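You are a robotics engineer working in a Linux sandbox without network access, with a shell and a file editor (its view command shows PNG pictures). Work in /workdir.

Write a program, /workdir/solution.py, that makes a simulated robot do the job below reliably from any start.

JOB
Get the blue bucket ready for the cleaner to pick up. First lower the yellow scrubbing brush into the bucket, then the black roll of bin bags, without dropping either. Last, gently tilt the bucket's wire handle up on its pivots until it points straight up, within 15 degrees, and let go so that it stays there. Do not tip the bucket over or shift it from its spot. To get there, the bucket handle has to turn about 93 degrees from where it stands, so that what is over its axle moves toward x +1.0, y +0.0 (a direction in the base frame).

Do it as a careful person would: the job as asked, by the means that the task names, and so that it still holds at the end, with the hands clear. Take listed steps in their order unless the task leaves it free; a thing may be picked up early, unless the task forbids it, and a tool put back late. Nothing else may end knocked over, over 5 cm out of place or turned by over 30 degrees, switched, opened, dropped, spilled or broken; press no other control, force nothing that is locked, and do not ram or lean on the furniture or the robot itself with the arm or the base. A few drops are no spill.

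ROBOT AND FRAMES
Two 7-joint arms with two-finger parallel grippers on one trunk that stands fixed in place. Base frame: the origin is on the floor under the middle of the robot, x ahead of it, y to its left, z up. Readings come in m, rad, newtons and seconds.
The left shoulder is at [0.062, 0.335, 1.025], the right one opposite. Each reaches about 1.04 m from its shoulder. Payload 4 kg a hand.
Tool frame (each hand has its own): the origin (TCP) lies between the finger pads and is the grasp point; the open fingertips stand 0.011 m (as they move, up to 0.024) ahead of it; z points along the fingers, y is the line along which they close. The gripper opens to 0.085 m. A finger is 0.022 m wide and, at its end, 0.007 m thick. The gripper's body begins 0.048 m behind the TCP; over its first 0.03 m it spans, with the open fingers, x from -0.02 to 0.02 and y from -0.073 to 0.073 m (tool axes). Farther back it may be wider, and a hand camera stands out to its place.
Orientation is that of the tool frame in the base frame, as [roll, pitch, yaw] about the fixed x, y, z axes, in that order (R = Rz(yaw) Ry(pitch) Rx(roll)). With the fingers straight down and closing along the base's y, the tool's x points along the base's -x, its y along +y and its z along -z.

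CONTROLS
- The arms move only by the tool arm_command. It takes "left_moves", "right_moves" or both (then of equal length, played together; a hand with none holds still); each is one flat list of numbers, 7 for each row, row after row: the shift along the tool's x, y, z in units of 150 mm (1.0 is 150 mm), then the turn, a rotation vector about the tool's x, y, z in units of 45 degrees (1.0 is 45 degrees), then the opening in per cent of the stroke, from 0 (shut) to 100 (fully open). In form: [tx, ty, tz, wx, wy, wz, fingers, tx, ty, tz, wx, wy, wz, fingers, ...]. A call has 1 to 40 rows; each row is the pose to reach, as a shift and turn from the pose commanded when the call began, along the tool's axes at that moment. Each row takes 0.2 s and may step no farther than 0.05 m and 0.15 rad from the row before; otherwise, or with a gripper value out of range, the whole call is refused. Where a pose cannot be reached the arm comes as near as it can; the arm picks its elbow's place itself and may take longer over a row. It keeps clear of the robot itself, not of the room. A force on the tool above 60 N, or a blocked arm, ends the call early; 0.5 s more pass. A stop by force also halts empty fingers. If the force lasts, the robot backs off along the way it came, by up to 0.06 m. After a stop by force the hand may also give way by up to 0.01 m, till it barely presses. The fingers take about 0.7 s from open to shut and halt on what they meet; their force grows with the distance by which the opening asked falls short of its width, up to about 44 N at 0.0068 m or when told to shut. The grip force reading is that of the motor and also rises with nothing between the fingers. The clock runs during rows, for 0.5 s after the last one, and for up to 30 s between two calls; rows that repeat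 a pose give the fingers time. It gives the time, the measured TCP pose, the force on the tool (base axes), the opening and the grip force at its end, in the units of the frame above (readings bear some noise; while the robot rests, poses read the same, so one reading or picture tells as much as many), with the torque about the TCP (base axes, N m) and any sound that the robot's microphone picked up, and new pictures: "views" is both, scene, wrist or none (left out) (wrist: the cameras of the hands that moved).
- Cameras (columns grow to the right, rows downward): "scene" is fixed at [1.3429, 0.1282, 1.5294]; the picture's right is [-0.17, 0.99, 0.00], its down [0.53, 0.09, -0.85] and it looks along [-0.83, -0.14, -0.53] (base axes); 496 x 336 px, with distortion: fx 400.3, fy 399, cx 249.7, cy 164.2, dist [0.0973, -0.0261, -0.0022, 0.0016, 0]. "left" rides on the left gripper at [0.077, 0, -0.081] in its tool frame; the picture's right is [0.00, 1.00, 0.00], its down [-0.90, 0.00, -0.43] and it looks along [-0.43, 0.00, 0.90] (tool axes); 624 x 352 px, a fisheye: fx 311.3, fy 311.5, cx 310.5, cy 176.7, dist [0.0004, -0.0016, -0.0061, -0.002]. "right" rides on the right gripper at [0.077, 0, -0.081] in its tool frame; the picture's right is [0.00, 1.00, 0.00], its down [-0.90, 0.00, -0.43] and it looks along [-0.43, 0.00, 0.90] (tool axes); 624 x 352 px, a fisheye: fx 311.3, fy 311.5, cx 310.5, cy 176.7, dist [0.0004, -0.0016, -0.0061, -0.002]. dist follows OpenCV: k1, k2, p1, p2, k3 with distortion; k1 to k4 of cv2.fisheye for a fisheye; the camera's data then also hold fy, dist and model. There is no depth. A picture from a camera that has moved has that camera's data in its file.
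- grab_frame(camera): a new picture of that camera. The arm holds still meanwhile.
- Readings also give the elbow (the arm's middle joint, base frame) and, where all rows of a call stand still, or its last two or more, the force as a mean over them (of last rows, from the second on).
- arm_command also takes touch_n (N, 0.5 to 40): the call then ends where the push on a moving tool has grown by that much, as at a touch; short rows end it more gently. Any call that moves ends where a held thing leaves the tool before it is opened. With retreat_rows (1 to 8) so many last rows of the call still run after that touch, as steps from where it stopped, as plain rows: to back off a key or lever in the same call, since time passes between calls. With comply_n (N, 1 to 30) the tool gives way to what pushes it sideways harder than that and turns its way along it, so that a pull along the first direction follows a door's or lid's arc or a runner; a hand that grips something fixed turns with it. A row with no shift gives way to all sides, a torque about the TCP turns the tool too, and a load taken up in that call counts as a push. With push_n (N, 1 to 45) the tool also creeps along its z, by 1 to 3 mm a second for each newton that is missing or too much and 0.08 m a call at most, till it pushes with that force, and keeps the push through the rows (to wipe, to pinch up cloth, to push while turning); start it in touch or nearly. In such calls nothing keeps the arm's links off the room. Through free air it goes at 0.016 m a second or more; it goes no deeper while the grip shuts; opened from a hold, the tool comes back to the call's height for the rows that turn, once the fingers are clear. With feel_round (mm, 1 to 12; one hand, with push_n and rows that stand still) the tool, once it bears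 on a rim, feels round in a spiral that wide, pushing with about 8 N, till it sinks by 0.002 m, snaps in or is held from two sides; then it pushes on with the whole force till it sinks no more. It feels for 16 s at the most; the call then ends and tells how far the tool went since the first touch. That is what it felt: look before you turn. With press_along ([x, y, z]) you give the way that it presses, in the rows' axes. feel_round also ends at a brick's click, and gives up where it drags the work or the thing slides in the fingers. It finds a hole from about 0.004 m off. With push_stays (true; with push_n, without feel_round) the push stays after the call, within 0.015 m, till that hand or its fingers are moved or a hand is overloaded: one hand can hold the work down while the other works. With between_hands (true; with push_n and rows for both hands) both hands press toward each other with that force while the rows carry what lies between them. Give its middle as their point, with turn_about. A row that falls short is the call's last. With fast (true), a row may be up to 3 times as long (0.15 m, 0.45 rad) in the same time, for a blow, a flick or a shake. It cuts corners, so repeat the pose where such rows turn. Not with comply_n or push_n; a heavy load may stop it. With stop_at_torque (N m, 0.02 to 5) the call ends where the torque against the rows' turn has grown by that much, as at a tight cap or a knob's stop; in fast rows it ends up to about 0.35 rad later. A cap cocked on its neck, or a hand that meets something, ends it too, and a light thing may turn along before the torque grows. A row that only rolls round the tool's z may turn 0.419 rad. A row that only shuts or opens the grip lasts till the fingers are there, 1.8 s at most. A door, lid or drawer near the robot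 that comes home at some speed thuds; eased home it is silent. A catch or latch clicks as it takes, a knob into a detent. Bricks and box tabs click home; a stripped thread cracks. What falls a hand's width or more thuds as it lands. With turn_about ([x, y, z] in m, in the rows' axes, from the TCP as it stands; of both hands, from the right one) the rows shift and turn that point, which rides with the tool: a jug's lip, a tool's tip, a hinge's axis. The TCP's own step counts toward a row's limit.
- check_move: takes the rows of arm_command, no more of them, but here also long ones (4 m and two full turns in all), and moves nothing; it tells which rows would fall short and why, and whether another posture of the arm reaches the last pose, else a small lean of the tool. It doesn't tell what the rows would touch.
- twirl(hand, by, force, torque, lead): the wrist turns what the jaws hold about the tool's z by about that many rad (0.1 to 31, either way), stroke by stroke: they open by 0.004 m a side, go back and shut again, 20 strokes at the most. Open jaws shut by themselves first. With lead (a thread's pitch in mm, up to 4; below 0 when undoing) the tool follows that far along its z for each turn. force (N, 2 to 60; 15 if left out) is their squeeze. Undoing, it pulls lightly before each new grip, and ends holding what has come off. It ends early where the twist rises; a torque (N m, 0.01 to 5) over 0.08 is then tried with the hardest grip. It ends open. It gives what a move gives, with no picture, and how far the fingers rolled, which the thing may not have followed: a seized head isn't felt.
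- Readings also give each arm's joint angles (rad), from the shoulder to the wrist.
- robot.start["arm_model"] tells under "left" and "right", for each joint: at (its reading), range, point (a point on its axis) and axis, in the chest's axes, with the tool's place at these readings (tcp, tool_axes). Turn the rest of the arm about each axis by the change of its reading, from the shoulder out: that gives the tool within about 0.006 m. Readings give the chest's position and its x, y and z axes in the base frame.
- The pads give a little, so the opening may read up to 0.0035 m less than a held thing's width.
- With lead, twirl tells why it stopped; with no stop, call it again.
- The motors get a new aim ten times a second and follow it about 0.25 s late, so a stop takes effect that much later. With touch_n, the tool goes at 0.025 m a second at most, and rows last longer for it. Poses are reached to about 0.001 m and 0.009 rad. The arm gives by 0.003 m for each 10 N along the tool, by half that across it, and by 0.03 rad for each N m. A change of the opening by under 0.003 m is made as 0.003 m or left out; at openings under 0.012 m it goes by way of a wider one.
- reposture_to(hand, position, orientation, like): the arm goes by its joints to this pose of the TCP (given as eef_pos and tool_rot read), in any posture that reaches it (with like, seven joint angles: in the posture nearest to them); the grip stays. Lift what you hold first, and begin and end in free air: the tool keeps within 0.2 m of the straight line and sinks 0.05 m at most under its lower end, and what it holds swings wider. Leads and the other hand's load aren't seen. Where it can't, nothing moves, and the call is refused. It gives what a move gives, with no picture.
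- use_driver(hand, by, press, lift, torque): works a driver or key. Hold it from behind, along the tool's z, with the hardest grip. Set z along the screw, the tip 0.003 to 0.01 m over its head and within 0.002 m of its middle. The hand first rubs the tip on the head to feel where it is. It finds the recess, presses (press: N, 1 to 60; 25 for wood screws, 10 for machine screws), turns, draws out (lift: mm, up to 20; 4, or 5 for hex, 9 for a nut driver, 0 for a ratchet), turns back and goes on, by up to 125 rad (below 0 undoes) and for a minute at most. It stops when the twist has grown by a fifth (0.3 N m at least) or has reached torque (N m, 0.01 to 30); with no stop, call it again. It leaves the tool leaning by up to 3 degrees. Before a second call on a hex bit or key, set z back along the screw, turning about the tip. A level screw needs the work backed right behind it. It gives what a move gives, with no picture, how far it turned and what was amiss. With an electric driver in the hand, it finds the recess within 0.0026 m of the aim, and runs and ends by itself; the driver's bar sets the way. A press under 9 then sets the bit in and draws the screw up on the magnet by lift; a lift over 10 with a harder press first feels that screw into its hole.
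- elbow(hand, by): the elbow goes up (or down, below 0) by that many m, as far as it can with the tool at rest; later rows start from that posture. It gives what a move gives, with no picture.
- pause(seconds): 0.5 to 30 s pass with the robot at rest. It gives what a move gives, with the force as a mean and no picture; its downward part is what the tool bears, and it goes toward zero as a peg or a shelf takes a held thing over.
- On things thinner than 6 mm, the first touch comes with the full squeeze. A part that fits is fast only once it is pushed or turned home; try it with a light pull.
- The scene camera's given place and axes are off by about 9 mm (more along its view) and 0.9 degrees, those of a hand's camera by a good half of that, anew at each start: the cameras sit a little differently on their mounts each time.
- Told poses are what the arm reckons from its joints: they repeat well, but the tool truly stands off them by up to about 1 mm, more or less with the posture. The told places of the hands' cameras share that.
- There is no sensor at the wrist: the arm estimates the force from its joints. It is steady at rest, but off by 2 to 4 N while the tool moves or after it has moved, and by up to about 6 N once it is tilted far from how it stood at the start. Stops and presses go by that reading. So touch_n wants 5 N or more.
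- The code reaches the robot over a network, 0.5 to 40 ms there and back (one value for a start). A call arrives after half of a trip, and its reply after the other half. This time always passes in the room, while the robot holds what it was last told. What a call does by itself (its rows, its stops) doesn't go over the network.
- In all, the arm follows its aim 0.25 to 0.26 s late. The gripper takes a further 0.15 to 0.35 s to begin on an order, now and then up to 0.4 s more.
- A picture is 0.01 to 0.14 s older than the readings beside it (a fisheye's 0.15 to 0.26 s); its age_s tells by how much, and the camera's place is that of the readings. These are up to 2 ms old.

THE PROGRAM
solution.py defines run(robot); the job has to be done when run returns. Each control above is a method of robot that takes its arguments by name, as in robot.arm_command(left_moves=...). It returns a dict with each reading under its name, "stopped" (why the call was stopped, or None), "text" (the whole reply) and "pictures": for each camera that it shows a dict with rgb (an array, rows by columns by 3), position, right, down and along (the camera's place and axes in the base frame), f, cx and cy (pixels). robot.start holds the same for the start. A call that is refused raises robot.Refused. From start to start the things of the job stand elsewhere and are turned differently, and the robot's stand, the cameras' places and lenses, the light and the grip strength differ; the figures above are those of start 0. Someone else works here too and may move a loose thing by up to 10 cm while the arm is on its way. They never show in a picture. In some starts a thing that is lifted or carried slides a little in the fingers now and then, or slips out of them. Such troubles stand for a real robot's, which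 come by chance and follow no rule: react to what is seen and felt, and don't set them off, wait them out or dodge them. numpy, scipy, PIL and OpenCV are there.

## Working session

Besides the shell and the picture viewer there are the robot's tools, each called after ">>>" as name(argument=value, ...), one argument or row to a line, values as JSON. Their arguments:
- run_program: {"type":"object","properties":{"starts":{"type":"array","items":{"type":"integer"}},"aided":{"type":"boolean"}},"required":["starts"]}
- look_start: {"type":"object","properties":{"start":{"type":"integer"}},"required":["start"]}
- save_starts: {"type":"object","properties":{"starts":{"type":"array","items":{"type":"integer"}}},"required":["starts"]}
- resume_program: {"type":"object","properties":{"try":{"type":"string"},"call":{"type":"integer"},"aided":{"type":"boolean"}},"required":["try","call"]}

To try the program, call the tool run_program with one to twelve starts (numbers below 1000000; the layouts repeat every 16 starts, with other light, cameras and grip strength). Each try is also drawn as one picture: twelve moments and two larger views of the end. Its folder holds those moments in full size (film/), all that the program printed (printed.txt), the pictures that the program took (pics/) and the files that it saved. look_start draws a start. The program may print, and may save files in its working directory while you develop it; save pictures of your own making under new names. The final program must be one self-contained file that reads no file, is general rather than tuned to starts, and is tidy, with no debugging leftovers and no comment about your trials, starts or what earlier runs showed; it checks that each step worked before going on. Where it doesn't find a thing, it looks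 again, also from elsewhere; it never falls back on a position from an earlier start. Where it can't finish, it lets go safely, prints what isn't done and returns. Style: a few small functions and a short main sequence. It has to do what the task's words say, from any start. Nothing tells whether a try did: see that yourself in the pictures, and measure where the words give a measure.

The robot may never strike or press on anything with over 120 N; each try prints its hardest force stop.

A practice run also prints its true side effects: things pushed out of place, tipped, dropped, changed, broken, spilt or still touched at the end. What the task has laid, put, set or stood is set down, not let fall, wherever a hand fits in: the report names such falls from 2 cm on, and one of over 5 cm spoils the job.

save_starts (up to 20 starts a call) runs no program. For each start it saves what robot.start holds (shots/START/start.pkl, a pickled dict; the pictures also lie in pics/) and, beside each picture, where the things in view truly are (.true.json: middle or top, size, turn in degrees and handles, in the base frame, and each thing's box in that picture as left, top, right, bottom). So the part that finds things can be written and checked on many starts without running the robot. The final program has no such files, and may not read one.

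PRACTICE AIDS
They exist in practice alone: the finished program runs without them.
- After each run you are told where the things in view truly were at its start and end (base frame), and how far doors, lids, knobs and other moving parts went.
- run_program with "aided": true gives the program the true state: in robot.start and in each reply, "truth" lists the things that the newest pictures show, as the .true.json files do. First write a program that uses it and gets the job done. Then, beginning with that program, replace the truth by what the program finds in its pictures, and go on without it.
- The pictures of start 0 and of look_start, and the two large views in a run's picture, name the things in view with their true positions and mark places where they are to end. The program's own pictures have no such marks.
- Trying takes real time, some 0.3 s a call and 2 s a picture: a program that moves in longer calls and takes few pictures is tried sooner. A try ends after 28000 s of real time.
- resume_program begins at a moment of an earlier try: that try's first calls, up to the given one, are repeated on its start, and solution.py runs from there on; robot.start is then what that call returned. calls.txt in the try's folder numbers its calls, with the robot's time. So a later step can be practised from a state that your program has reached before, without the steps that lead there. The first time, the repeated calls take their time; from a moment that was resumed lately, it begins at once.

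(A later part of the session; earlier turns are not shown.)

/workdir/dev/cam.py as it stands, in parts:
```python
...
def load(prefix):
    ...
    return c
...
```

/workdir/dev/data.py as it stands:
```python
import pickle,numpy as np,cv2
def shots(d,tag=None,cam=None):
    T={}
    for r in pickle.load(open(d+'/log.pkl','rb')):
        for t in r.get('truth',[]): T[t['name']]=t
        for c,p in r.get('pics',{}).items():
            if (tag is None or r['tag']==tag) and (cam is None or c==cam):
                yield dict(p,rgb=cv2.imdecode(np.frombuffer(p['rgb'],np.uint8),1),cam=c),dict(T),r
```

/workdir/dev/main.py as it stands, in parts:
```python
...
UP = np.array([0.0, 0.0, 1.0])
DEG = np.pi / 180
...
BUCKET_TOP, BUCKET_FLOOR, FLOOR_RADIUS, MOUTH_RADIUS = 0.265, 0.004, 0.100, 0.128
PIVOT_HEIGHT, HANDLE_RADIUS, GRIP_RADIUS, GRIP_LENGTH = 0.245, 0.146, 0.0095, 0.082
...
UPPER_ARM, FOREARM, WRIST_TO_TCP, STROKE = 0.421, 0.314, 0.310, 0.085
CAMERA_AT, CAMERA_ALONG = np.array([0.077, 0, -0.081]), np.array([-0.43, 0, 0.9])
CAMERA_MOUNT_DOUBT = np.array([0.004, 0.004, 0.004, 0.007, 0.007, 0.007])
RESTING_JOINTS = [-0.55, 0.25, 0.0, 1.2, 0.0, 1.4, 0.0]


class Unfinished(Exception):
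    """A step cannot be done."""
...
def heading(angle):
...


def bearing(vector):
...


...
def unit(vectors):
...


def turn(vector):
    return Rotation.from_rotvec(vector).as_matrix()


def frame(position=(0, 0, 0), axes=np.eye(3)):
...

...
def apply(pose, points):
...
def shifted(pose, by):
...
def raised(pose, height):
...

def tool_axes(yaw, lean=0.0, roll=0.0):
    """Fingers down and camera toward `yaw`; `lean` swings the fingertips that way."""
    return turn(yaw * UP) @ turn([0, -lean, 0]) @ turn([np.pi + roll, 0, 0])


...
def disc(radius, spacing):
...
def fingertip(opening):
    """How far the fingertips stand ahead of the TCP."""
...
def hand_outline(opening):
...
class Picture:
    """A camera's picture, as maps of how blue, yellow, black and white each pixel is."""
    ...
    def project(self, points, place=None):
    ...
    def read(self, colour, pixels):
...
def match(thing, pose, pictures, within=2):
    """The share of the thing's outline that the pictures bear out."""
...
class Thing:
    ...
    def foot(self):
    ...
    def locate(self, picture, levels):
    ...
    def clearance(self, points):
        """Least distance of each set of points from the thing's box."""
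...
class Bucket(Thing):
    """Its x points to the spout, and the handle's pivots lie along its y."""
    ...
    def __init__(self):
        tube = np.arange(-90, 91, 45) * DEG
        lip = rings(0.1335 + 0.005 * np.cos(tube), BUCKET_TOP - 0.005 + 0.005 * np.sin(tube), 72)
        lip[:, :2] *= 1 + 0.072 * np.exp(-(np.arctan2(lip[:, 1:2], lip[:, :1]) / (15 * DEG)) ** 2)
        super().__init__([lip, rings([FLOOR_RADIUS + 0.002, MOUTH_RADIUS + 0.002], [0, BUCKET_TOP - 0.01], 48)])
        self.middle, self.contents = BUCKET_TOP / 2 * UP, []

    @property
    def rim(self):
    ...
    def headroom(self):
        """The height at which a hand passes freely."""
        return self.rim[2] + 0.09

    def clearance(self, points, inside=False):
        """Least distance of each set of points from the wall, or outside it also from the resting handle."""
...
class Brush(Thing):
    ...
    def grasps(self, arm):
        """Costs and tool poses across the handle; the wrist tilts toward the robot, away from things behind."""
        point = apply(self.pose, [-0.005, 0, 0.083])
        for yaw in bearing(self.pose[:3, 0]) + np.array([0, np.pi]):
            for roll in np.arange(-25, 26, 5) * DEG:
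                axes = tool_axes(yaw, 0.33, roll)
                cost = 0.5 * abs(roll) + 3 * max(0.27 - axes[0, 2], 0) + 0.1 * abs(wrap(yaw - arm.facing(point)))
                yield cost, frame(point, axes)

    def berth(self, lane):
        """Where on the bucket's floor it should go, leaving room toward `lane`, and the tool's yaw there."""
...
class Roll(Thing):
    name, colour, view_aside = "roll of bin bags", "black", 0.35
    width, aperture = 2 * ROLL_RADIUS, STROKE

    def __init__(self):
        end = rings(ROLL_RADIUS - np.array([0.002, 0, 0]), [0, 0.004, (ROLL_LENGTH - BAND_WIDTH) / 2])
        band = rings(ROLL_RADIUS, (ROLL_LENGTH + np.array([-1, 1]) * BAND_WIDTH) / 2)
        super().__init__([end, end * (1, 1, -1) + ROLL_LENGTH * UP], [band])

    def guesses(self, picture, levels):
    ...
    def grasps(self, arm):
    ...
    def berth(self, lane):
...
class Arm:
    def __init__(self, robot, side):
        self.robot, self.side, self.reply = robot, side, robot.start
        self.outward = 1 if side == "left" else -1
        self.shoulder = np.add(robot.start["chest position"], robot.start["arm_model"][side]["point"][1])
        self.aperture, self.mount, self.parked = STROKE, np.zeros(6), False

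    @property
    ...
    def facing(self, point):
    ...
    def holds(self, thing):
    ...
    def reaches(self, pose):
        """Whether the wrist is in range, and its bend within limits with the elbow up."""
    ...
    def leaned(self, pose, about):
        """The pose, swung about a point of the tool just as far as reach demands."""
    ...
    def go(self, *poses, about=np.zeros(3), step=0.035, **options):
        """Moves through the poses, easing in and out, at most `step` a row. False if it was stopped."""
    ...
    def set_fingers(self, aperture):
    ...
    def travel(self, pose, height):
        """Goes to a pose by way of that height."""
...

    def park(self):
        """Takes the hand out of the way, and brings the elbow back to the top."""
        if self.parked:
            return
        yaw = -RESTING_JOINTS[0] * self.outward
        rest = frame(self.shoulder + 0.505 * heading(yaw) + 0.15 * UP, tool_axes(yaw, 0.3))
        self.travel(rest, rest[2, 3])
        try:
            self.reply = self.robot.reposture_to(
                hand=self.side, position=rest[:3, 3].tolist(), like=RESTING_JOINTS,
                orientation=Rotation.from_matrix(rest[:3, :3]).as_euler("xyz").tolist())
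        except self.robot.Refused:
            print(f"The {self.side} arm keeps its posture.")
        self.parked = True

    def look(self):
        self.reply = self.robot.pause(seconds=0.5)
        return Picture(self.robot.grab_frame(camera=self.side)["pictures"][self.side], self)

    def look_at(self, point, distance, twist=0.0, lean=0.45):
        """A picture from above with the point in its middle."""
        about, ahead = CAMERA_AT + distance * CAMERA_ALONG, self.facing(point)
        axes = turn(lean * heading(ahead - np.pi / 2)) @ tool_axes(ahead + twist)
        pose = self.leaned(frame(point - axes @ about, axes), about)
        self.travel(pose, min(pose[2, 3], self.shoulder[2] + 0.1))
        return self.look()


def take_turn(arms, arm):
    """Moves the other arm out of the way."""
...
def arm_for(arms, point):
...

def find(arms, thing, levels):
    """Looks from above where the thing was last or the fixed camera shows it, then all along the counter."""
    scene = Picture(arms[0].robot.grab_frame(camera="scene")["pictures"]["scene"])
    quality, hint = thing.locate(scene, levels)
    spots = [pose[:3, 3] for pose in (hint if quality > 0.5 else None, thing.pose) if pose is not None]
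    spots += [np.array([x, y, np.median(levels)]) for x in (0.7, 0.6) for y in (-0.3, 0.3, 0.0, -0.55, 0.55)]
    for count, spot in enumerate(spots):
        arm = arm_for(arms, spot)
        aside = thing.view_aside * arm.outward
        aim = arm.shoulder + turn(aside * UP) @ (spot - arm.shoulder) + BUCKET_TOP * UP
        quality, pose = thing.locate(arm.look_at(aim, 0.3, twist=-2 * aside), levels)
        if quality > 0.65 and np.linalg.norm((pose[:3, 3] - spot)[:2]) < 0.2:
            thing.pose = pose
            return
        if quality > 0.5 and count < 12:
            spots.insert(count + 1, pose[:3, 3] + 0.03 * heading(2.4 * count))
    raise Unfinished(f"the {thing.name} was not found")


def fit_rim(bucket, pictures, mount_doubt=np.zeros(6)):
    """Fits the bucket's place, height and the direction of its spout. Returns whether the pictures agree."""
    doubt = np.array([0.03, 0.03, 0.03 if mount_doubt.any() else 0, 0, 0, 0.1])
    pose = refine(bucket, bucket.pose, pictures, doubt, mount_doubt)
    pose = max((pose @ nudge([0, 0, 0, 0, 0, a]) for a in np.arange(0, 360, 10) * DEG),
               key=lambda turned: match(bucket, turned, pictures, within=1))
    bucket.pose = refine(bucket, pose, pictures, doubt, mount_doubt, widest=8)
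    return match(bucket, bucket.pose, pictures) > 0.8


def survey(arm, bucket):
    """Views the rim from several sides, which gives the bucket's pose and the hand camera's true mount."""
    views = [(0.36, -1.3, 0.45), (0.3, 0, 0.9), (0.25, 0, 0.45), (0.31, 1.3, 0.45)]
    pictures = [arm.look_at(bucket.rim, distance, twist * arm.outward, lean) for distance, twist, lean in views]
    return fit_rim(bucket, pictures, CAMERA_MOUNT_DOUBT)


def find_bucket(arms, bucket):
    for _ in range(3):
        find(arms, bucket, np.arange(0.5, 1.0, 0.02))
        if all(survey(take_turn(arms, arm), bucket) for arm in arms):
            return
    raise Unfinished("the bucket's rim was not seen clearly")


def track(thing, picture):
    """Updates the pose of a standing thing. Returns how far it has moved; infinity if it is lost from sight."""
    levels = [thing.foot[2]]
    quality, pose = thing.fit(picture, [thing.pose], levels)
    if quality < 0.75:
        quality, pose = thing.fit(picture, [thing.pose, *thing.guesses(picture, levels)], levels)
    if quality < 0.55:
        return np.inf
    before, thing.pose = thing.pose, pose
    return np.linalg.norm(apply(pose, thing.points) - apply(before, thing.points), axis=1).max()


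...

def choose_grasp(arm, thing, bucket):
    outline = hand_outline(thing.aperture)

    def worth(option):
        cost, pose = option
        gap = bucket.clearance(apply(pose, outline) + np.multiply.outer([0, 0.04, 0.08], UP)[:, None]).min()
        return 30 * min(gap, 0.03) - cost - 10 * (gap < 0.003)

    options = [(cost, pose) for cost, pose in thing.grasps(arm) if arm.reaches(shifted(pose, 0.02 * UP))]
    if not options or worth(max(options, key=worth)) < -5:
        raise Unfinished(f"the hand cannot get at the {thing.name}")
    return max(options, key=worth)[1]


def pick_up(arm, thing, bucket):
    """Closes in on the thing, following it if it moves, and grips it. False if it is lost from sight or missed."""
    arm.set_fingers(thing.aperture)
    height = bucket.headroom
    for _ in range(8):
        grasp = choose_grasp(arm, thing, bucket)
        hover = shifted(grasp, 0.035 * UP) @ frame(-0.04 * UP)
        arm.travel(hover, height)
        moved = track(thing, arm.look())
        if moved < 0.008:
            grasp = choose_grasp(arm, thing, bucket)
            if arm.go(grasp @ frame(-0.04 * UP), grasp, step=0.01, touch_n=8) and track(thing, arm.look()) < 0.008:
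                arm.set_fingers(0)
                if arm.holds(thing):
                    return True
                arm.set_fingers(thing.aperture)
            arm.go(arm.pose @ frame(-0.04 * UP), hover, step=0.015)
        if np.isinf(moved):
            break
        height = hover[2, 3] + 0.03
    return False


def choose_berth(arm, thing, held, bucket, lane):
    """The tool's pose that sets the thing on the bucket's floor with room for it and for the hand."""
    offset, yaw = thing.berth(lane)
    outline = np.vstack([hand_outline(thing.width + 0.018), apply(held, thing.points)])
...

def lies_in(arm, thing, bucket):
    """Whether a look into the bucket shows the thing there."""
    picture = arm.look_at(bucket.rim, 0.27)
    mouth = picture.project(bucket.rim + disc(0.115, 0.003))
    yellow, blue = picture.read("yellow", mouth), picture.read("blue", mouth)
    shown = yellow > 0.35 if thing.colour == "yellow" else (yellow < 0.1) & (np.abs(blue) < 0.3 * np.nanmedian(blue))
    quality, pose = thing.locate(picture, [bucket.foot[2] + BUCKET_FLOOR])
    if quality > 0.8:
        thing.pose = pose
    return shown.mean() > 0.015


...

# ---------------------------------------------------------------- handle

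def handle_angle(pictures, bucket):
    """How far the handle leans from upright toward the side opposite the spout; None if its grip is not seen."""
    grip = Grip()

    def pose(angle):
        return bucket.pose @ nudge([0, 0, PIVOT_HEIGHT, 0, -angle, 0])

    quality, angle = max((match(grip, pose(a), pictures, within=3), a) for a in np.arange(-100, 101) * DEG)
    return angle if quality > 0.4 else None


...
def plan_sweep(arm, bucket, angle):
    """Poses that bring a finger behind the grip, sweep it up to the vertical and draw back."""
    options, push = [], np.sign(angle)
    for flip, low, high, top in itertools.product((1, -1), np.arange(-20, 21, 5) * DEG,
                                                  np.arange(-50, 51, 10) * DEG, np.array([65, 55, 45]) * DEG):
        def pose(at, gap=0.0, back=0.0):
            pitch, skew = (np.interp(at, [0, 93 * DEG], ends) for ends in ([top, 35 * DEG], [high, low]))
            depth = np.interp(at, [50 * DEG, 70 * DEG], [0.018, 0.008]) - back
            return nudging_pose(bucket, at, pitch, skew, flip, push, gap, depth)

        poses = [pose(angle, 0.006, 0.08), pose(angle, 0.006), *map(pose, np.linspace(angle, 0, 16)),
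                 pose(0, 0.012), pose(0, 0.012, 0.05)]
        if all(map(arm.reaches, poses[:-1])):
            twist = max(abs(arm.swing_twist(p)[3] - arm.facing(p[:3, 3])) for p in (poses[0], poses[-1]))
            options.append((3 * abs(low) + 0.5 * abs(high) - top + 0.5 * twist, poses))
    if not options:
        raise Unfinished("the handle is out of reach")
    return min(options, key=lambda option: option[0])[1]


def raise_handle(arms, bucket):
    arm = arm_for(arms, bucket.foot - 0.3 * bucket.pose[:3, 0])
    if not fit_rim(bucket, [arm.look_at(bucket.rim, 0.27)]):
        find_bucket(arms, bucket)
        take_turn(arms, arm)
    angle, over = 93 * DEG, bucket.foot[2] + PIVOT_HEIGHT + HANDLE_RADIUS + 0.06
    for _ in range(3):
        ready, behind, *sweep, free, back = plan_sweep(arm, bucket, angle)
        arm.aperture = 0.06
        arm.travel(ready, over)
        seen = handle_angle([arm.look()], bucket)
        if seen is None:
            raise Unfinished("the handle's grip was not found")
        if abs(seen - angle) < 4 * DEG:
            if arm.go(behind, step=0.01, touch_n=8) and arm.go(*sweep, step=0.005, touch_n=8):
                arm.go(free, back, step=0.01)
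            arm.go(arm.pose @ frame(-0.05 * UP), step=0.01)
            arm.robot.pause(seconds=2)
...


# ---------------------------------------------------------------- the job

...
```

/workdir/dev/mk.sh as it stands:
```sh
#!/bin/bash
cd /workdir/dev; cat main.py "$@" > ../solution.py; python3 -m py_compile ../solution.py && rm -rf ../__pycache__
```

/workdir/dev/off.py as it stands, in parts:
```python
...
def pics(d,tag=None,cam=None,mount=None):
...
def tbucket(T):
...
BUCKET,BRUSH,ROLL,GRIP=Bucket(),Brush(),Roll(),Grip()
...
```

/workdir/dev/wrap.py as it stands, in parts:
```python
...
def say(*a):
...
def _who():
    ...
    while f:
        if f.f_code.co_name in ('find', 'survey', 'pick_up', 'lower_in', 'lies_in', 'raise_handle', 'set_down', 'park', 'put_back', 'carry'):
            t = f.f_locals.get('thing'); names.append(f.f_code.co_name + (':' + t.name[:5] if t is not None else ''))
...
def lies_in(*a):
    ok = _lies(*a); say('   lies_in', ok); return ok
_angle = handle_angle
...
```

View /workdir/pics/z.png

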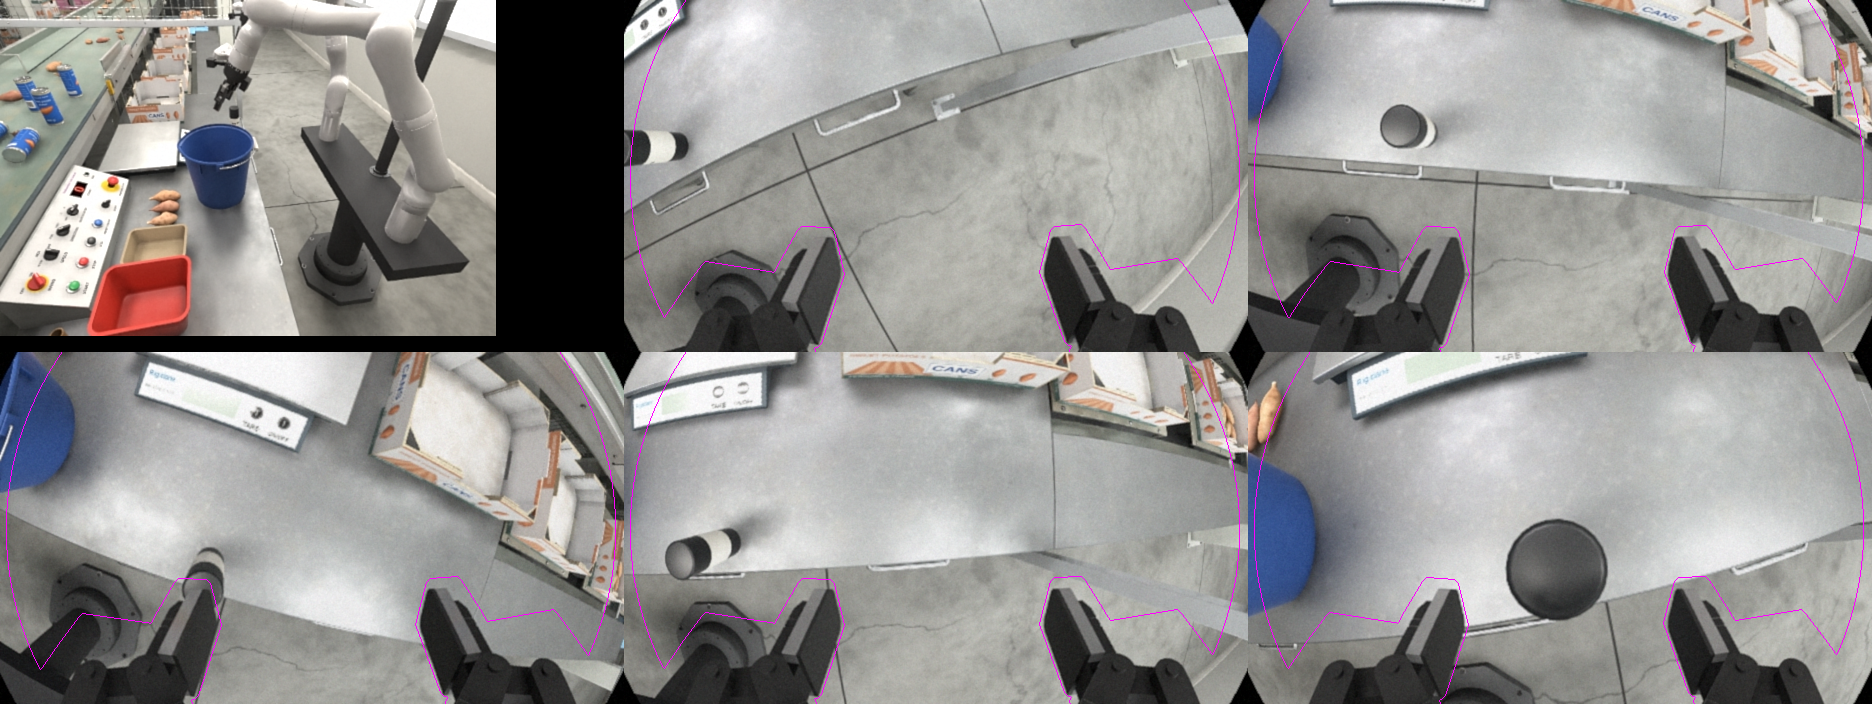

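```bash
cd /workdir/dev; cp main.py main_010.py; cat > t6.py <<'E'
from off import *
import sys
for d in sorted(glob.glob('/workdir/runs/0[01][089]_*')):
    try: Ps=pics(d)
    except Exception as e: print(d,e); continue
    out=[]
    for P in Ps:
        tag=P.reply['tag']
        if tag.startswith('lies_in'):
            b=Bucket(); b.pose=tbucket(P.truth)
            mouth=P.project(b.rim+disc(0.115,0.003)); y,bl=P.read('yellow',mouth),P.read('blue',mouth)
            out.append(f"{tag[8:]} y {np.mean(y>0.35):.3f} k {np.mean((y<0.1)&(np.abs(bl)<0.3*np.nanmedian(bl))):.3f} |")
        if tag=='raise_handle':
            b=Bucket(); b.pose=tbucket(P.truth); m=track(b,P); out.append(f"trk {m*1000:.1f} q {match(b,b.pose,[P]):.2f} |")
    print(d[14:],*out)
E
python3 t6.py; python3 - <<'E'
import json,glob
for s in range(16):
    T={}
    for f in glob.glob(f'/workdir/shots/{s}/pics/*.true.json')+glob.glob(f'/workdir/shots/{s}/*.true.json'):
        j=json.load(open(f)); 
        for t in (j if isinstance(j,list) else j.get('things',[])): T[t['name']]=t
    import numpy as np
    h=T.get('bucket handle'); 
    print(s, h and h['pivot'], h and round(np.degrees(np.arctan2(h['axis'][1],h['axis'][0]))+90), [ (T[n]['centre'][:2],T[n]['yaw']) if n in T else None for n in ('scrubbing brush','banded roll of bin bags')])
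E
```

```text
008_start0 brush y 0.053 k 0.007 | roll  y 0.051 k 0.037 | trk 0.8 q 1.00 | trk 0.4 q 0.94 | trk 1.4 q 0.98 |
008_start2 brush y 0.051 k 0.007 | roll  y 0.053 k 0.039 | trk 0.8 q 1.00 | trk 0.8 q 0.67 | trk 0.8 q 0.95 |
009_start10 brush y 0.052 k 0.005 | roll  y 0.054 k 0.039 | trk 1.1 q 1.00 | trk 1.4 q 0.93 | trk 0.9 q 0.97 |
009_start11 brush y 0.049 k 0.005 | roll  y 0.054 k 0.036 | trk 0.7 q 1.00 | trk 0.8 q 0.89 | trk 0.9 q 0.99 |
009_start13 brush y 0.052 k 0.004 | roll  y 0.054 k 0.004 | roll  y 0.054 k 0.005 | roll  y 0.055 k 0.003 | roll  y 0.055 k 0.004 |
009_start3 brush y 0.054 k 0.003 |
009_start4 brush y 0.052 k 0.008 | roll  y 0.053 k 0.041 | trk 2.2 q 1.00 | trk 2.1 q 0.94 | trk 1.2 q 0.98 |
009_start5 brush y 0.053 k 0.003 | roll  y 0.055 k 0.039 | trk 0.8 q 1.00 | trk 1.4 q 0.76 | trk 1.9 q 0.99 |
010_start1 brush y 0.051 k 0.006 | roll  y 0.054 k 0.041 | trk 0.3 q 1.00 | trk 1.9 q 0.93 | trk 0.9 q 0.95 |
010_start12 brush y 0.051 k 0.006 | roll  y 0.051 k 0.038 | trk 1.1 q 1.00 | trk 0.7 q 0.94 | trk 0.6 q 0.96 |
010_start13 brush y 0.053 k 0.005 | roll  y 0.056 k 0.041 | trk 0.6 q 1.00 | trk 2.9 q 0.94 | trk 2.1 q 0.98 |
010_start15 brush y 0.052 k 0.006 | roll  y 0.053 k 0.039 | trk 1.5 q 1.00 | trk 1.8 q 0.93 | trk 0.5 q 0.95 |
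010_start3 brush y 0.051 k 0.004 | roll  y 0.053 k 0.041 | trk 2.5 q 1.00 | trk 0.8 q 0.92 | trk 1.7 q 0.98 |
010_start8 brush y 0.053 k 0.004 | roll  y 0.055 k 0.040 | trk 1.1 q 1.00 | trk 1.6 q 0.95 | trk 2.0 q 0.95 |
0 [0.72, 0.0, 0.965] 0 [([0.633, 0.334], 141.0), ([0.744, -0.293], 52.0)]
1 [0.67, -0.05, 0.965] 0 [([0.603, 0.409], -3.0), ([0.69, -0.495], 46.0)]
2 [0.623, -0.015, 0.965] 269 [([0.638, 0.387], -128.0), ([0.642, -0.448], 34.0)]
3 [0.72, 0.05, 0.965] 0 [([0.731, 0.413], -168.0), ([0.689, -0.154], -3.0)]
4 [0.672, 0.026, 0.965] 98 [([0.786, 0.458], -90.0), ([0.638, -0.346], -110.0)]
5 [0.681, 0.035, 0.965] -82 [([0.627, 0.343], 12.0), ([0.783, -0.242], 149.0)]
6 [0.67, 0.05, 0.965] 0 [([0.615, 0.291], -162.0), ([0.709, -0.448], 176.0)]
7 [0.67, -0.05, 0.965] 0 [([0.683, 0.221], 94.0), ([0.739, -0.49], -67.0)]
8 [0.67, 0.0, 0.965] 0 [([0.623, 0.442], 69.0), ([0.559, -0.435], -150.0)]
9 [0.759, -0.037, 0.965] 269 [([0.751, 0.401], 52.0), ([0.802, -0.504], -81.0)]
10 [0.72, 0.0, 0.965] 0 [([0.759, 0.483], 73.0), ([0.724, -0.404], 5.0)]
11 [0.7, 0.03, 0.965] 264 [([0.737, 0.45], 51.0), ([0.767, -0.335], -107.0)]
12 [0.627, -0.149, 0.965] 89 [([0.617, 0.28], -27.0), ([0.692, -0.381], -178.0)]
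13 [0.74, -0.083, 0.965] 1 [([0.735, 0.211], -53.0), ([0.728, -0.465], 140.0)]
14 [0.695, 0.081, 0.965] 6 [([0.625, 0.355], 147.0), ([0.746, -0.305], 131.0)]
15 [0.77, 0.0, 0.965] 0 [([0.741, 0.452], -28.0), ([0.643, -0.427], 158.0)]
```

```bash
cd /workdir/dev; python3 - <<'E'
s=open('main.py').read()
def rep(a,b,n=1):
    global s
    assert s.count(a)==n,(a,s.count(a)); s=s.replace(a,b)

rep('''RESTING_JOINTS = [-0.55, 0.25, 0.0, 1.2, 0.0, 1.4, 0.0]
''','''RESTING_JOINTS = [-0.55, 0.25, 0.0, 1.2, 0.0, 1.4, 0.0]
LIFT, HANDLE_AT_REST = BUCKET_TOP + 0.05, 93 * DEG
''')
rep('''def tool_axes(''','''def backed(pose, by):
    return pose @ frame(-by * UP)


def tool_axes(''')
rep('''        self.middle, self.contents = BUCKET_TOP / 2 * UP, []
''','''        self.middle, self.contents, self.covered = BUCKET_TOP / 2 * UP, [], 0.0
''')
rep('''        """The height at which a hand passes freely."""
        return self.rim[2] + 0.09
''','''        """The height at which a hand passes freely, even over the raised handle."""
        return self.foot[2] + PIVOT_HEIGHT + HANDLE_RADIUS + 0.06

    def way_up(self, point):
        """The step per unit of height that leads from a point on the counter up and well clear of the rim."""
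        outward = (point - self.foot) * (1, 1, 0)
        return UP + unit(outward) * max(0.3 - np.linalg.norm(outward), 0) / BUCKET_TOP
''')
rep('''[-0.005, 0, 0.083]''','''[-0.005, 0, 0.08]''')
rep('''"roll of bin bags", "black", 0.35''','''"roll of bin bags", "black", 0.3''')
rep('''        self.aperture, self.mount, self.parked = STROKE, np.zeros(6), False
''','''        self.cruising_height = self.shoulder[2] + 0.15
        self.aperture, self.mount, self.parked = STROKE, np.zeros(6), False
''')
a=s.index('    def park(self):'); b=s.index('    def look(self):')
s=s[:a]+'''    def park(self):
        """Takes the hand out of the way, and brings the elbow back to the top."""
        yaw = -RESTING_JOINTS[0] * self.outward
        rest = raised(frame(self.shoulder + 0.505 * heading(yaw), tool_axes(yaw, 0.3)), self.cruising_height)
        try:
            if not self.parked and self.travel(rest, self.cruising_height):
                self.parked = True
                self.reply = self.robot.reposture_to(
                    hand=self.side, position=rest[:3, 3].tolist(), like=RESTING_JOINTS,
                    orientation=Rotation.from_matrix(rest[:3, :3]).as_euler("xyz").tolist())
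        except self.robot.Refused as refusal:
            print(f"The {self.side} arm stays as it is: {refusal}")

'''+s[b:]
rep('''min(pose[2, 3], self.shoulder[2] + 0.1))''','''min(pose[2, 3], self.cruising_height))''')

a=s.index('def find(arms, thing, levels):'); b=s.index('def fit_rim(')
s=s[:a]+'''def likely_spots(robot, thing, levels):
    """Where the thing was last, where the fixed camera shows it, and then the whole counter from its far end on."""
    scene = Picture(robot.grab_frame(camera="scene")["pictures"]["scene"])
    quality, hint = thing.locate(scene, levels)
    spots = [pose[:3, 3] for pose in (thing.pose, hint if quality > 0.25 else None) if pose is not None]
    along = np.copysign(1, scene.place[1, 3]) * np.array([-0.45, -0.15, 0.15, 0.45])
    return spots + [np.array([x, y, np.median(levels)]) for y in along for x in (0.62, 0.78)]


def find(arms, thing, levels):
    """Looks at one spot after another, and at whatever turns up there, until the thing is where it was expected."""
    spots = likely_spots(arms[0].robot, thing, levels)
    for count, spot in enumerate(spots):
        arm = arm_for(arms, spot)
        aim = spot + (-0.02, thing.view_aside * arm.outward, BUCKET_TOP)
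        quality, pose = thing.locate(arm.look_at(aim, 0.3, twist=-arm.facing(aim)), levels)
        if quality > 0.65 and np.linalg.norm((pose[:3, 3] - spot)[:2]) < 0.07:
            thing.pose = pose
            return
        if quality > 0.5 and count < 16:
            spots.insert(count + 1, pose[:3, 3] + 0.03 * heading(2.4 * count))
    raise Unfinished(f"the {thing.name} was not found")


'''+s[b:]

a=s.index('def survey(arm, bucket):'); b=s.index('def find_bucket(')
s=s[:a]+'''def look_around(arm, bucket):
    views = [(0.36, -1.3, 0.45), (0.32, 0, 0.9), (0.28, 0, 0.45), (0.31, 1.3, 0.45)]
    return [arm.look_at(bucket.rim, distance, twist * arm.outward, lean) for distance, twist, lean in views]


def survey(arm, bucket):
    """Views the rim from several sides, which gives the bucket's pose and the hand camera's true mount."""
    arm.mount[:] = 0
    return fit_rim(bucket, look_around(arm, bucket), CAMERA_MOUNT_DOUBT)


'''+s[b:]

a=s.index('def choose_grasp('); b=s.index('# ---------------------------------------------------------------- handle')
s=s[:a]+'''def choose_grasp(arm, thing, bucket):
    """The cheapest grasp in reach that keeps the hand off the bucket on its way in and out."""
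    outline, rise = hand_outline(thing.aperture), np.outer(np.arange(0, 0.2, 0.04), bucket.way_up(thing.foot))
    options = []
    for cost, pose in thing.grasps(arm):
        gap = bucket.clearance(apply(pose, outline) + rise[:, None]).min()
        if gap > 0.003 and arm.reaches(shifted(pose, 0.02 * UP)):
            options.append((cost - 30 * min(gap, 0.03), pose))
    if not options:
        raise Unfinished(f"the hand cannot get at the {thing.name}")
    return cheapest(options)


def take_hold(arm, thing, grasp):
    """Sinks the open fingers around the thing and shuts them; backs out again if it is not there."""
    if arm.go(backed(grasp, 0.04), grasp, step=0.01, touch_n=8) and track(thing, arm.look()) < 0.005:
        arm.set_fingers(0)
        if arm.holds(thing):
            return True
        arm.set_fingers(thing.aperture)
    arm.go(backed(arm.pose, 0.04), step=0.015)
    return False


def pick_up(arm, thing, bucket):
    """Closes in on the thing, following it if it moves, and grips it. Returns its pose in the hand, or None."""
    arm.set_fingers(thing.aperture)
    for _ in range(6):
        grasp, way = choose_grasp(arm, thing, bucket), bucket.way_up(thing.foot)
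        held = np.linalg.inv(grasp) @ thing.pose
        hover, gate = (backed(shifted(grasp, height * way), 0.04) for height in (0.035, 0.2))
        arrived = arm.travel(gate, bucket.headroom) and arm.go(hover)
        moved = track(thing, arm.look()) if arrived else np.inf
        if moved < 0.008 and take_hold(arm, thing, thing.pose @ np.linalg.inv(held)):
            return held
        arm.go(*([hover, gate] if arrived else [raised(arm.pose, bucket.headroom)]))
        if np.isinf(moved):
            break
    return None


def choose_berth(arm, thing, held, bucket, lane):
    """The tool's pose that sets the thing on the bucket's floor with room for it and for the hand."""
    offset, yaw = thing.berth(lane)
    outline = np.vstack([hand_outline(thing.width + 0.018), apply(held, thing.points)])
    spots, grasp, options = disc(0.07, 0.004), np.linalg.inv(held), []
    for twist in np.arange(-60, 61, 15) * DEG:
        level = frame(bucket.foot + BUCKET_FLOOR * UP, turn((yaw + twist - bearing(grasp[:3, 0])) * UP)) @ grasp
        points = apply(level, outline) + spots[:, None]
        gaps = [bucket.clearance(points, inside=True)] + [t.clearance(points - bucket.foot) for t in bucket.contents]
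        for spot, gap in zip(spots, np.min(gaps, axis=0)):
            pose = shifted(level, spot)
            cost = 0.15 * np.linalg.norm(spot - offset) + 0.004 * abs(twist) - min(gap, 0.012)
            options.append((cost + 0.02 * (not arm.reaches(pose)), pose))
    return cheapest(options)


def set_down(arm, thing, goal, about):
    """Lowers the held thing until it stands on something, and lets go, unless that happens far above the goal."""
    for _ in range(2):
        if arm.holds(thing) and arm.pose[2, 3] > goal[2, 3] + 0.005:
            arm.go(shifted(goal, -0.008 * UP), about=about, step=0.003, touch_n=6)
    if arm.holds(thing) and arm.pose[2, 3] < goal[2, 3] + 0.03:
        arm.set_fingers(thing.width + 0.018)


def lower_in(arm, thing, held, bucket, lane):
    """Takes the lifted thing over the bucket, following that if it moves, and sets it down inside."""
    about = held[:3, 3]
    for _ in range(4):
        goal = choose_berth(arm, thing, held, bucket, lane)
        above = shifted(goal, LIFT * UP + 0.7 * (bucket.foot - apply(goal, about)) * (1, 1, 0))
        moved = track(bucket, arm.look()) if arm.go(above, about=about, step=0.025) else np.inf
        if moved < 0.006:
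            if arm.go(shifted(goal, 0.11 * UP), shifted(goal, 0.04 * UP), about=about, step=0.025):
                set_down(arm, thing, goal, about)
            thing.pose = arm.pose @ held
            arm.go(shifted(arm.pose, 0.07 * UP), above, about=about, step=0.025)
        if np.isinf(moved) or not arm.holds(thing):
            return


def carry(arm, thing, held, bucket, lane):
    """Carries the gripped thing into the bucket, or else back to its place. Ends with the hand open and high."""
    pick, place, about, way = arm.pose, thing.pose, held[:3, 3], bucket.way_up(thing.foot)
    try:
        if arm.go(shifted(pick, LIFT * way), about=about, step=0.025):
            lower_in(arm, thing, held, bucket, lane)
    finally:
        if arm.holds(thing):
            arm.go(shifted(pick, LIFT * way), shifted(pick, 0.04 * UP), about=about, step=0.025)
            set_down(arm, thing, pick, about)
            thing.pose = place
        elif arm.aperture == 0:
            print(f"The {thing.name} slipped out of the fingers.")
        arm.set_fingers(thing.aperture)
        arm.go(shifted(arm.pose, max(bucket.headroom - arm.pose[2, 3], 0) * way))
        arm.aperture = STROKE


def lies_in(arm, thing, bucket):
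    """Whether a look into the bucket shows more of its blue covered than before. Notes where in it the thing is."""
    picture = arm.look_at(bucket.rim, 0.28)
    blue = picture.read("blue", picture.project(bucket.rim + disc(0.115, 0.003)))
    covered = np.mean(blue < 0.3 * np.nanmedian(blue))
    if not 0.015 < covered - bucket.covered < 0.25:
        return False
    quality, pose = thing.locate(picture, [bucket.foot[2] + BUCKET_FLOOR])
    thing.pose = shifted(pose if quality > 0.8 else thing.pose, -bucket.foot)
    bucket.covered = covered
    bucket.contents.append(thing)
    return True


def put_in(arms, thing, bucket):
    for _ in range(4):
        find(arms, thing, [bucket.foot[2]])
        arm = arm_for(arms, thing.foot)
        held = pick_up(arm, thing, bucket)
        if held is not None:
            carry(arm, thing, held, bucket, lane=np.pi / 4 + np.mean([a.facing(bucket.foot) for a in arms]))
            if lies_in(thing, check_bucket(arms, arm, bucket), bucket):
                return
    raise Unfinished(f"the {thing.name} did not get into the bucket")


'''+s[b:]
rep('''def lies_in(arm, thing, bucket):''','''def lies_in(thing, picture, bucket):''')
rep('''    """Whether a look into the bucket shows more of its blue covered than before. Notes where in it the thing is."""
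    picture = arm.look_at(bucket.rim, 0.28)
''','''    """Whether a picture shows more of the bucket's inside covered than before. Notes where in it the thing is."""
''')
rep('''    if not 0.015 < covered - bucket.covered < 0.25:''','''    if covered < bucket.covered + 0.015:''')
rep('''def track(thing, picture):''','''def check_bucket(arms, arm, bucket):
    """A picture into the bucket, which is found anew if it is no longer where it was."""
    for _ in range(3):
        picture = take_turn(arms, arm).look_at(bucket.rim, 0.28)
        if fit_rim(bucket, [picture]):
            return picture
        find_bucket(arms, bucket)
    raise Unfinished("the bucket does not stay in sight")


def track(thing, picture):''')
rep('''def turn(vector):''','''def cheapest(options):
    return min(options, key=lambda option: option[0])[1]


def turn(vector):''')

rep('''    quality, angle = max((match(grip, pose(a), pictures, within=3), a) for a in np.arange(-100, 101) * DEG)
    return angle if quality > 0.4 else None
''','''    quality, angle = max((match(grip, pose(angle), [picture], within=3), angle)
                         for picture in pictures for angle in np.arange(-100, 101) * DEG)
    return angle if quality > 0.4 else None


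def see_handle(arm, bucket, picture):
    """The handle's angle; if the picture does not show it, the hand looks from all around and comes back."""
    angle, here = handle_angle([picture], bucket), arm.pose
    if angle is None:
        angle = handle_angle(look_around(arm, bucket), bucket)
        if angle is None or not arm.travel(here, bucket.headroom):
            raise Unfinished("the handle's grip was not found")
    return angle
''')
rep('''np.interp(at, [0, 93 * DEG], ends)''','''np.interp(at, [0, HANDLE_AT_REST], ends)''')
rep('''    return min(options, key=lambda option: option[0])[1]


def raise_handle''','''    return cheapest(options)


def raise_handle''')
a=s.index('def raise_handle('); b=s.index('# ---------------------------------------------------------------- the job')
s=s[:a]+'''def sweep_up(arm, behind, *poses):
    """Pushes the grip along its arc, stops at any resistance, and draws the fingers back."""
    *arc, free, back = poses
    if arm.go(behind, step=0.01, touch_n=8) and arm.go(*arc, step=0.005, touch_n=8):
        arm.go(free, back, step=0.01)
    arm.go(backed(arm.pose, 0.05), step=0.01)
    arm.robot.pause(seconds=2)


def raise_handle(arms, bucket):
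    angle = HANDLE_AT_REST
    for _ in range(6):
        arm = arm_for(arms, bucket.foot - 0.3 * bucket.pose[:3, 0])
        check_bucket(arms, arm, bucket)
        ready, *sweep = plan_sweep(arm, bucket, angle)
        arm.aperture = 0.06
        arrived, picture = arm.travel(ready, bucket.headroom), arm.look()
        if not arrived or track(bucket, picture) > 0.006:
            continue
        expected, angle = angle, see_handle(arm, bucket, picture)
        if abs(angle - expected) < 4 * DEG:
            sweep_up(arm, *sweep)
            angle = see_handle(arm, bucket, arm.look())
        if abs(angle) < 7 * DEG:
            return
    raise Unfinished("the handle does not stand upright")


'''+s[b:]
open('main.py','w').write(s)

w=open('wrap.py').read()
w=w.replace("'set_down', 'park', 'put_back', 'carry')","'set_down', 'park', 'check_bucket', 'carry', 'see_handle')")
w=w.replace("say('   lies_in', ok)","say('   lies_in', ok, round(a[2].covered, 3))")
open('wrap.py','w').write(w)
E
./mk.sh wrap.py; awk 'length>120' main.py; wc main.py; python3 -m pyflakes main.py 2>&1 | head
```

```text
    return frame(grip + push * across * (0.03 - GRIP_RADIUS - gap) + depth * inward - fingertip(0.06) * axes[:, 2], axes)
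  835  4712 39594 main.py
python3.13: No module named pyflakes
```

```bash
cd /workdir/dev; python3 - <<'E'
s=open('main.py').read()
a='''    return frame(grip + push * across * (0.03 - GRIP_RADIUS - gap) + depth * inward - fingertip(0.06) * axes[:, 2], axes)
'''
b='''    between_tips = grip + push * across * (0.03 - GRIP_RADIUS - gap) + depth * inward
    return backed(frame(between_tips, axes), fingertip(0.06))
'''
assert a in s; s=s.replace(a,b); open('main.py','w').write(s)
E
./mk.sh wrap.py; cat > t7.py <<'E'
# geometric coverage of the roll by the sweep lookouts
from off import *
st=pickle.load(open('/workdir/shots/0/start.pkl','rb'))
class R: start=st
arms=[Arm(R,'left'),Arm(R,'right')]
def lookout(spot,thing):
    arm=min(arms,key=lambda a:np.linalg.norm(spot-a.shoulder))
    point=spot+(-0.02,thing.view_aside*arm.outward,BUCKET_TOP); twist=-arm.facing(point)
    about,ahead=CAMERA_AT+0.3*CAMERA_ALONG,arm.facing(point)
    axes=turn(0.45*heading(ahead-np.pi/2))@tool_axes(ahead+twist)
    pose=arm.leaned(frame(point-axes@about,axes),about)
    d=dict(st['pictures'][arm.side]); Rm=pose[:3,:3]
    d.update(position=apply(pose,CAMERA_AT),right=Rm@[0,1,0],down=Rm@[-0.9,0,-0.43],along=Rm@CAMERA_ALONG)
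    class A: mount=np.zeros(6); opening=0.085
    A.pose=pose
    return Picture(d,A),pose,arm.reaches(pose)
def good(P,foot):
    eye=P.place[:3,3]; ang=np.degrees(np.arctan2(np.linalg.norm((eye-foot)[:2]),eye[2]-foot[2]-0.1))
    v=np.isfinite(P.read('black',P.project(ROLL.points+foot))).mean()
    return ang,v
Ps=[]
for y in (-0.45,-0.15):
    for x in (0.62,0.78):
        P,pose,ok=lookout(np.array([x,y,0.72]),ROLL); Ps.append(P); print(x,y,pose[:3,3],P.place[:3,3],ok)
for x in np.arange(0.9,0.5,-0.05):
    print(f'{x:.2f}',[int(sum(a>22 and v>0.95 for a,v in (good(P,np.array([x,y,0.72])) for P in Ps))) for y in np.arange(-0.05,-0.7,-0.05)])
print('hinted')
for x in (0.55,0.65,0.75,0.85):
    print([tuple(np.round(good(lookout(np.array([x,y,0.72]),ROLL)[0],np.array([x,y,0.72])),1).tolist()) for y in (-0.1,-0.2,-0.3,-0.4,-0.5,-0.6)])
E
python3 t7.py
```

```text
0.62 -0.45 [ 0.584 -0.697  1.173] [ 0.628 -0.672  1.273] True
0.78 -0.45 [ 0.721 -0.696  1.169] [ 0.753 -0.669  1.273] True
0.62 -0.15 [ 0.567 -0.432  1.177] [ 0.602 -0.423  1.283] True
0.78 -0.15 [ 0.726 -0.436  1.177] [ 0.761 -0.429  1.283] True
0.90 [1, 1, 1, 1, 1, 1, 0, 1, 1, 1, 1, 1, 1]
0.85 [2, 2, 2, 1, 1, 0, 0, 1, 1, 1, 0, 1, 1]
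0.80 [2, 2, 2, 2, 1, 1, 1, 2, 3, 2, 2, 2, 2]
0.75 [2, 2, 2, 2, 1, 1, 0, 1, 2, 1, 1, 1, 2]
0.70 [2, 2, 2, 2, 1, 0, 0, 2, 2, 1, 0, 1, 1]
0.65 [2, 1, 1, 1, 0, 0, 0, 1, 1, 0, 0, 0, 1]
0.60 [1, 1, 1, 1, 0, 0, 0, 1, 1, 0, 1, 0, 1]
0.55 [1, 1, 1, 1, 0, 0, 1, 2, 2, 2, 1, 0, 0]
hinted
[(31.4, 1.0), (29.1, 1.0), (27.4, 1.0), (26.1, 1.0), (25.3, 1.0), (24.8, 1.0)]
[(31.6, 1.0), (29.8, 1.0), (28.1, 1.0), (26.9, 1.0), (25.9, 1.0), (23.9, 1.0)]
[(31.8, 1.0), (30.2, 1.0), (28.7, 1.0), (27.3, 1.0), (25.1, 1.0), (22.8, 1.0)]
[(32.0, 1.0), (30.4, 1.0), (28.7, 1.0), (26.9, 1.0), (25.0, 1.0), (23.0, 1.0)]
```

```bash
cd /workdir/dev; python3 - <<'E'
s=open('main.py').read()
def rep(a,b,n=1):
    global s
    assert s.count(a)==n,(a,s.count(a)); s=s.replace(a,b)
rep('''    def look_at(self, point, distance, twist=0.0, lean=0.45):
        """A picture from above with the point in its middle."""
        about, ahead = CAMERA_AT + distance * CAMERA_ALONG, self.facing(point)
        axes = turn(lean * heading(ahead - np.pi / 2)) @ tool_axes(ahead + twist)
''','''    def look_at(self, point, distance, axes=tool_axes(0, 0.45)):
        """A picture with the point in its middle, from straight above unless the tool's axes are given."""
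        about = CAMERA_AT + distance * CAMERA_ALONG
''')
rep('''    return [arm.look_at(bucket.rim, distance, twist * arm.outward, lean) for distance, twist, lean in views]
''','''    ahead = arm.facing(bucket.rim)
    return [arm.look_at(bucket.rim, distance,
                        turn(lean * heading(ahead - np.pi / 2)) @ tool_axes(ahead + twist * arm.outward))
            for distance, twist, lean in views]
''')
rep('''arm.look_at(aim, 0.3, twist=-arm.facing(aim))''','''arm.look_at(aim, 0.3)''')
rep('''"roll of bin bags", "black", 0.3''','''"roll of bin bags", "black", 0.26''')
rep('''np.array([-0.45, -0.15, 0.15, 0.45])''','''np.array([-0.5, -0.3, -0.1, 0.1, 0.3, 0.5])''')
rep('''for x in (0.62, 0.78)]''','''for x in (0.6, 0.76)]''')
open('main.py','w').write(s)
t=open('t7.py').read()
t=t.replace("axes=turn(0.45*heading(ahead-np.pi/2))@tool_axes(ahead+twist)","axes=tool_axes(0,0.45)").replace("(-0.45,-0.15)","(-0.5,-0.3,-0.1)").replace("(0.62,0.78)","(0.6,0.76)")
open('t7.py','w').write(t)
E
./mk.sh wrap.py; python3 t7.py
```

```text
0.6 -0.5 [ 0.545 -0.76   1.178] [ 0.579 -0.76   1.284] True
0.76 -0.5 [ 0.679 -0.744  1.171] [ 0.699 -0.735  1.28 ] True
0.6 -0.3 [ 0.545 -0.56   1.178] [ 0.579 -0.56   1.284] True
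0.76 -0.3 [ 0.705 -0.56   1.178] [ 0.739 -0.56   1.284] True
0.6 -0.1 [ 0.545 -0.36   1.178] [ 0.579 -0.36   1.284] True
0.76 -0.1 [ 0.705 -0.36   1.178] [ 0.739 -0.36   1.284] True
0.90 [2, 2, 2, 2, 2, 2, 2, 2, 2, 2, 2, 2, 2]
0.85 [2, 3, 3, 3, 1, 3, 3, 3, 1, 1, 2, 2, 1]
0.80 [3, 4, 4, 3, 3, 5, 5, 4, 4, 4, 5, 4, 4]
0.75 [4, 4, 4, 3, 4, 4, 4, 3, 4, 3, 4, 3, 4]
0.70 [4, 4, 4, 3, 3, 4, 4, 3, 2, 2, 3, 3, 2]
0.65 [4, 3, 3, 2, 3, 2, 3, 2, 1, 1, 2, 1, 1]
0.60 [3, 3, 2, 1, 2, 2, 2, 1, 1, 1, 2, 1, 1]
0.55 [2, 2, 2, 1, 3, 3, 3, 2, 3, 2, 3, 2, 2]
hinted
[(29.3, 1.0), (29.3, 1.0), (29.3, 1.0), (29.3, 1.0), (29.3, 1.0), (28.4, 1.0)]
[(29.3, 1.0), (29.3, 1.0), (29.3, 1.0), (29.3, 1.0), (29.1, 1.0), (27.0, 1.0)]
[(29.3, 1.0), (29.3, 1.0), (29.3, 1.0), (29.0, 1.0), (27.9, 1.0), (26.6, 1.0)]
[(29.5, 1.0), (29.3, 1.0), (29.0, 1.0), (28.5, 1.0), (27.9, 1.0), (27.2, 1.0)]
```

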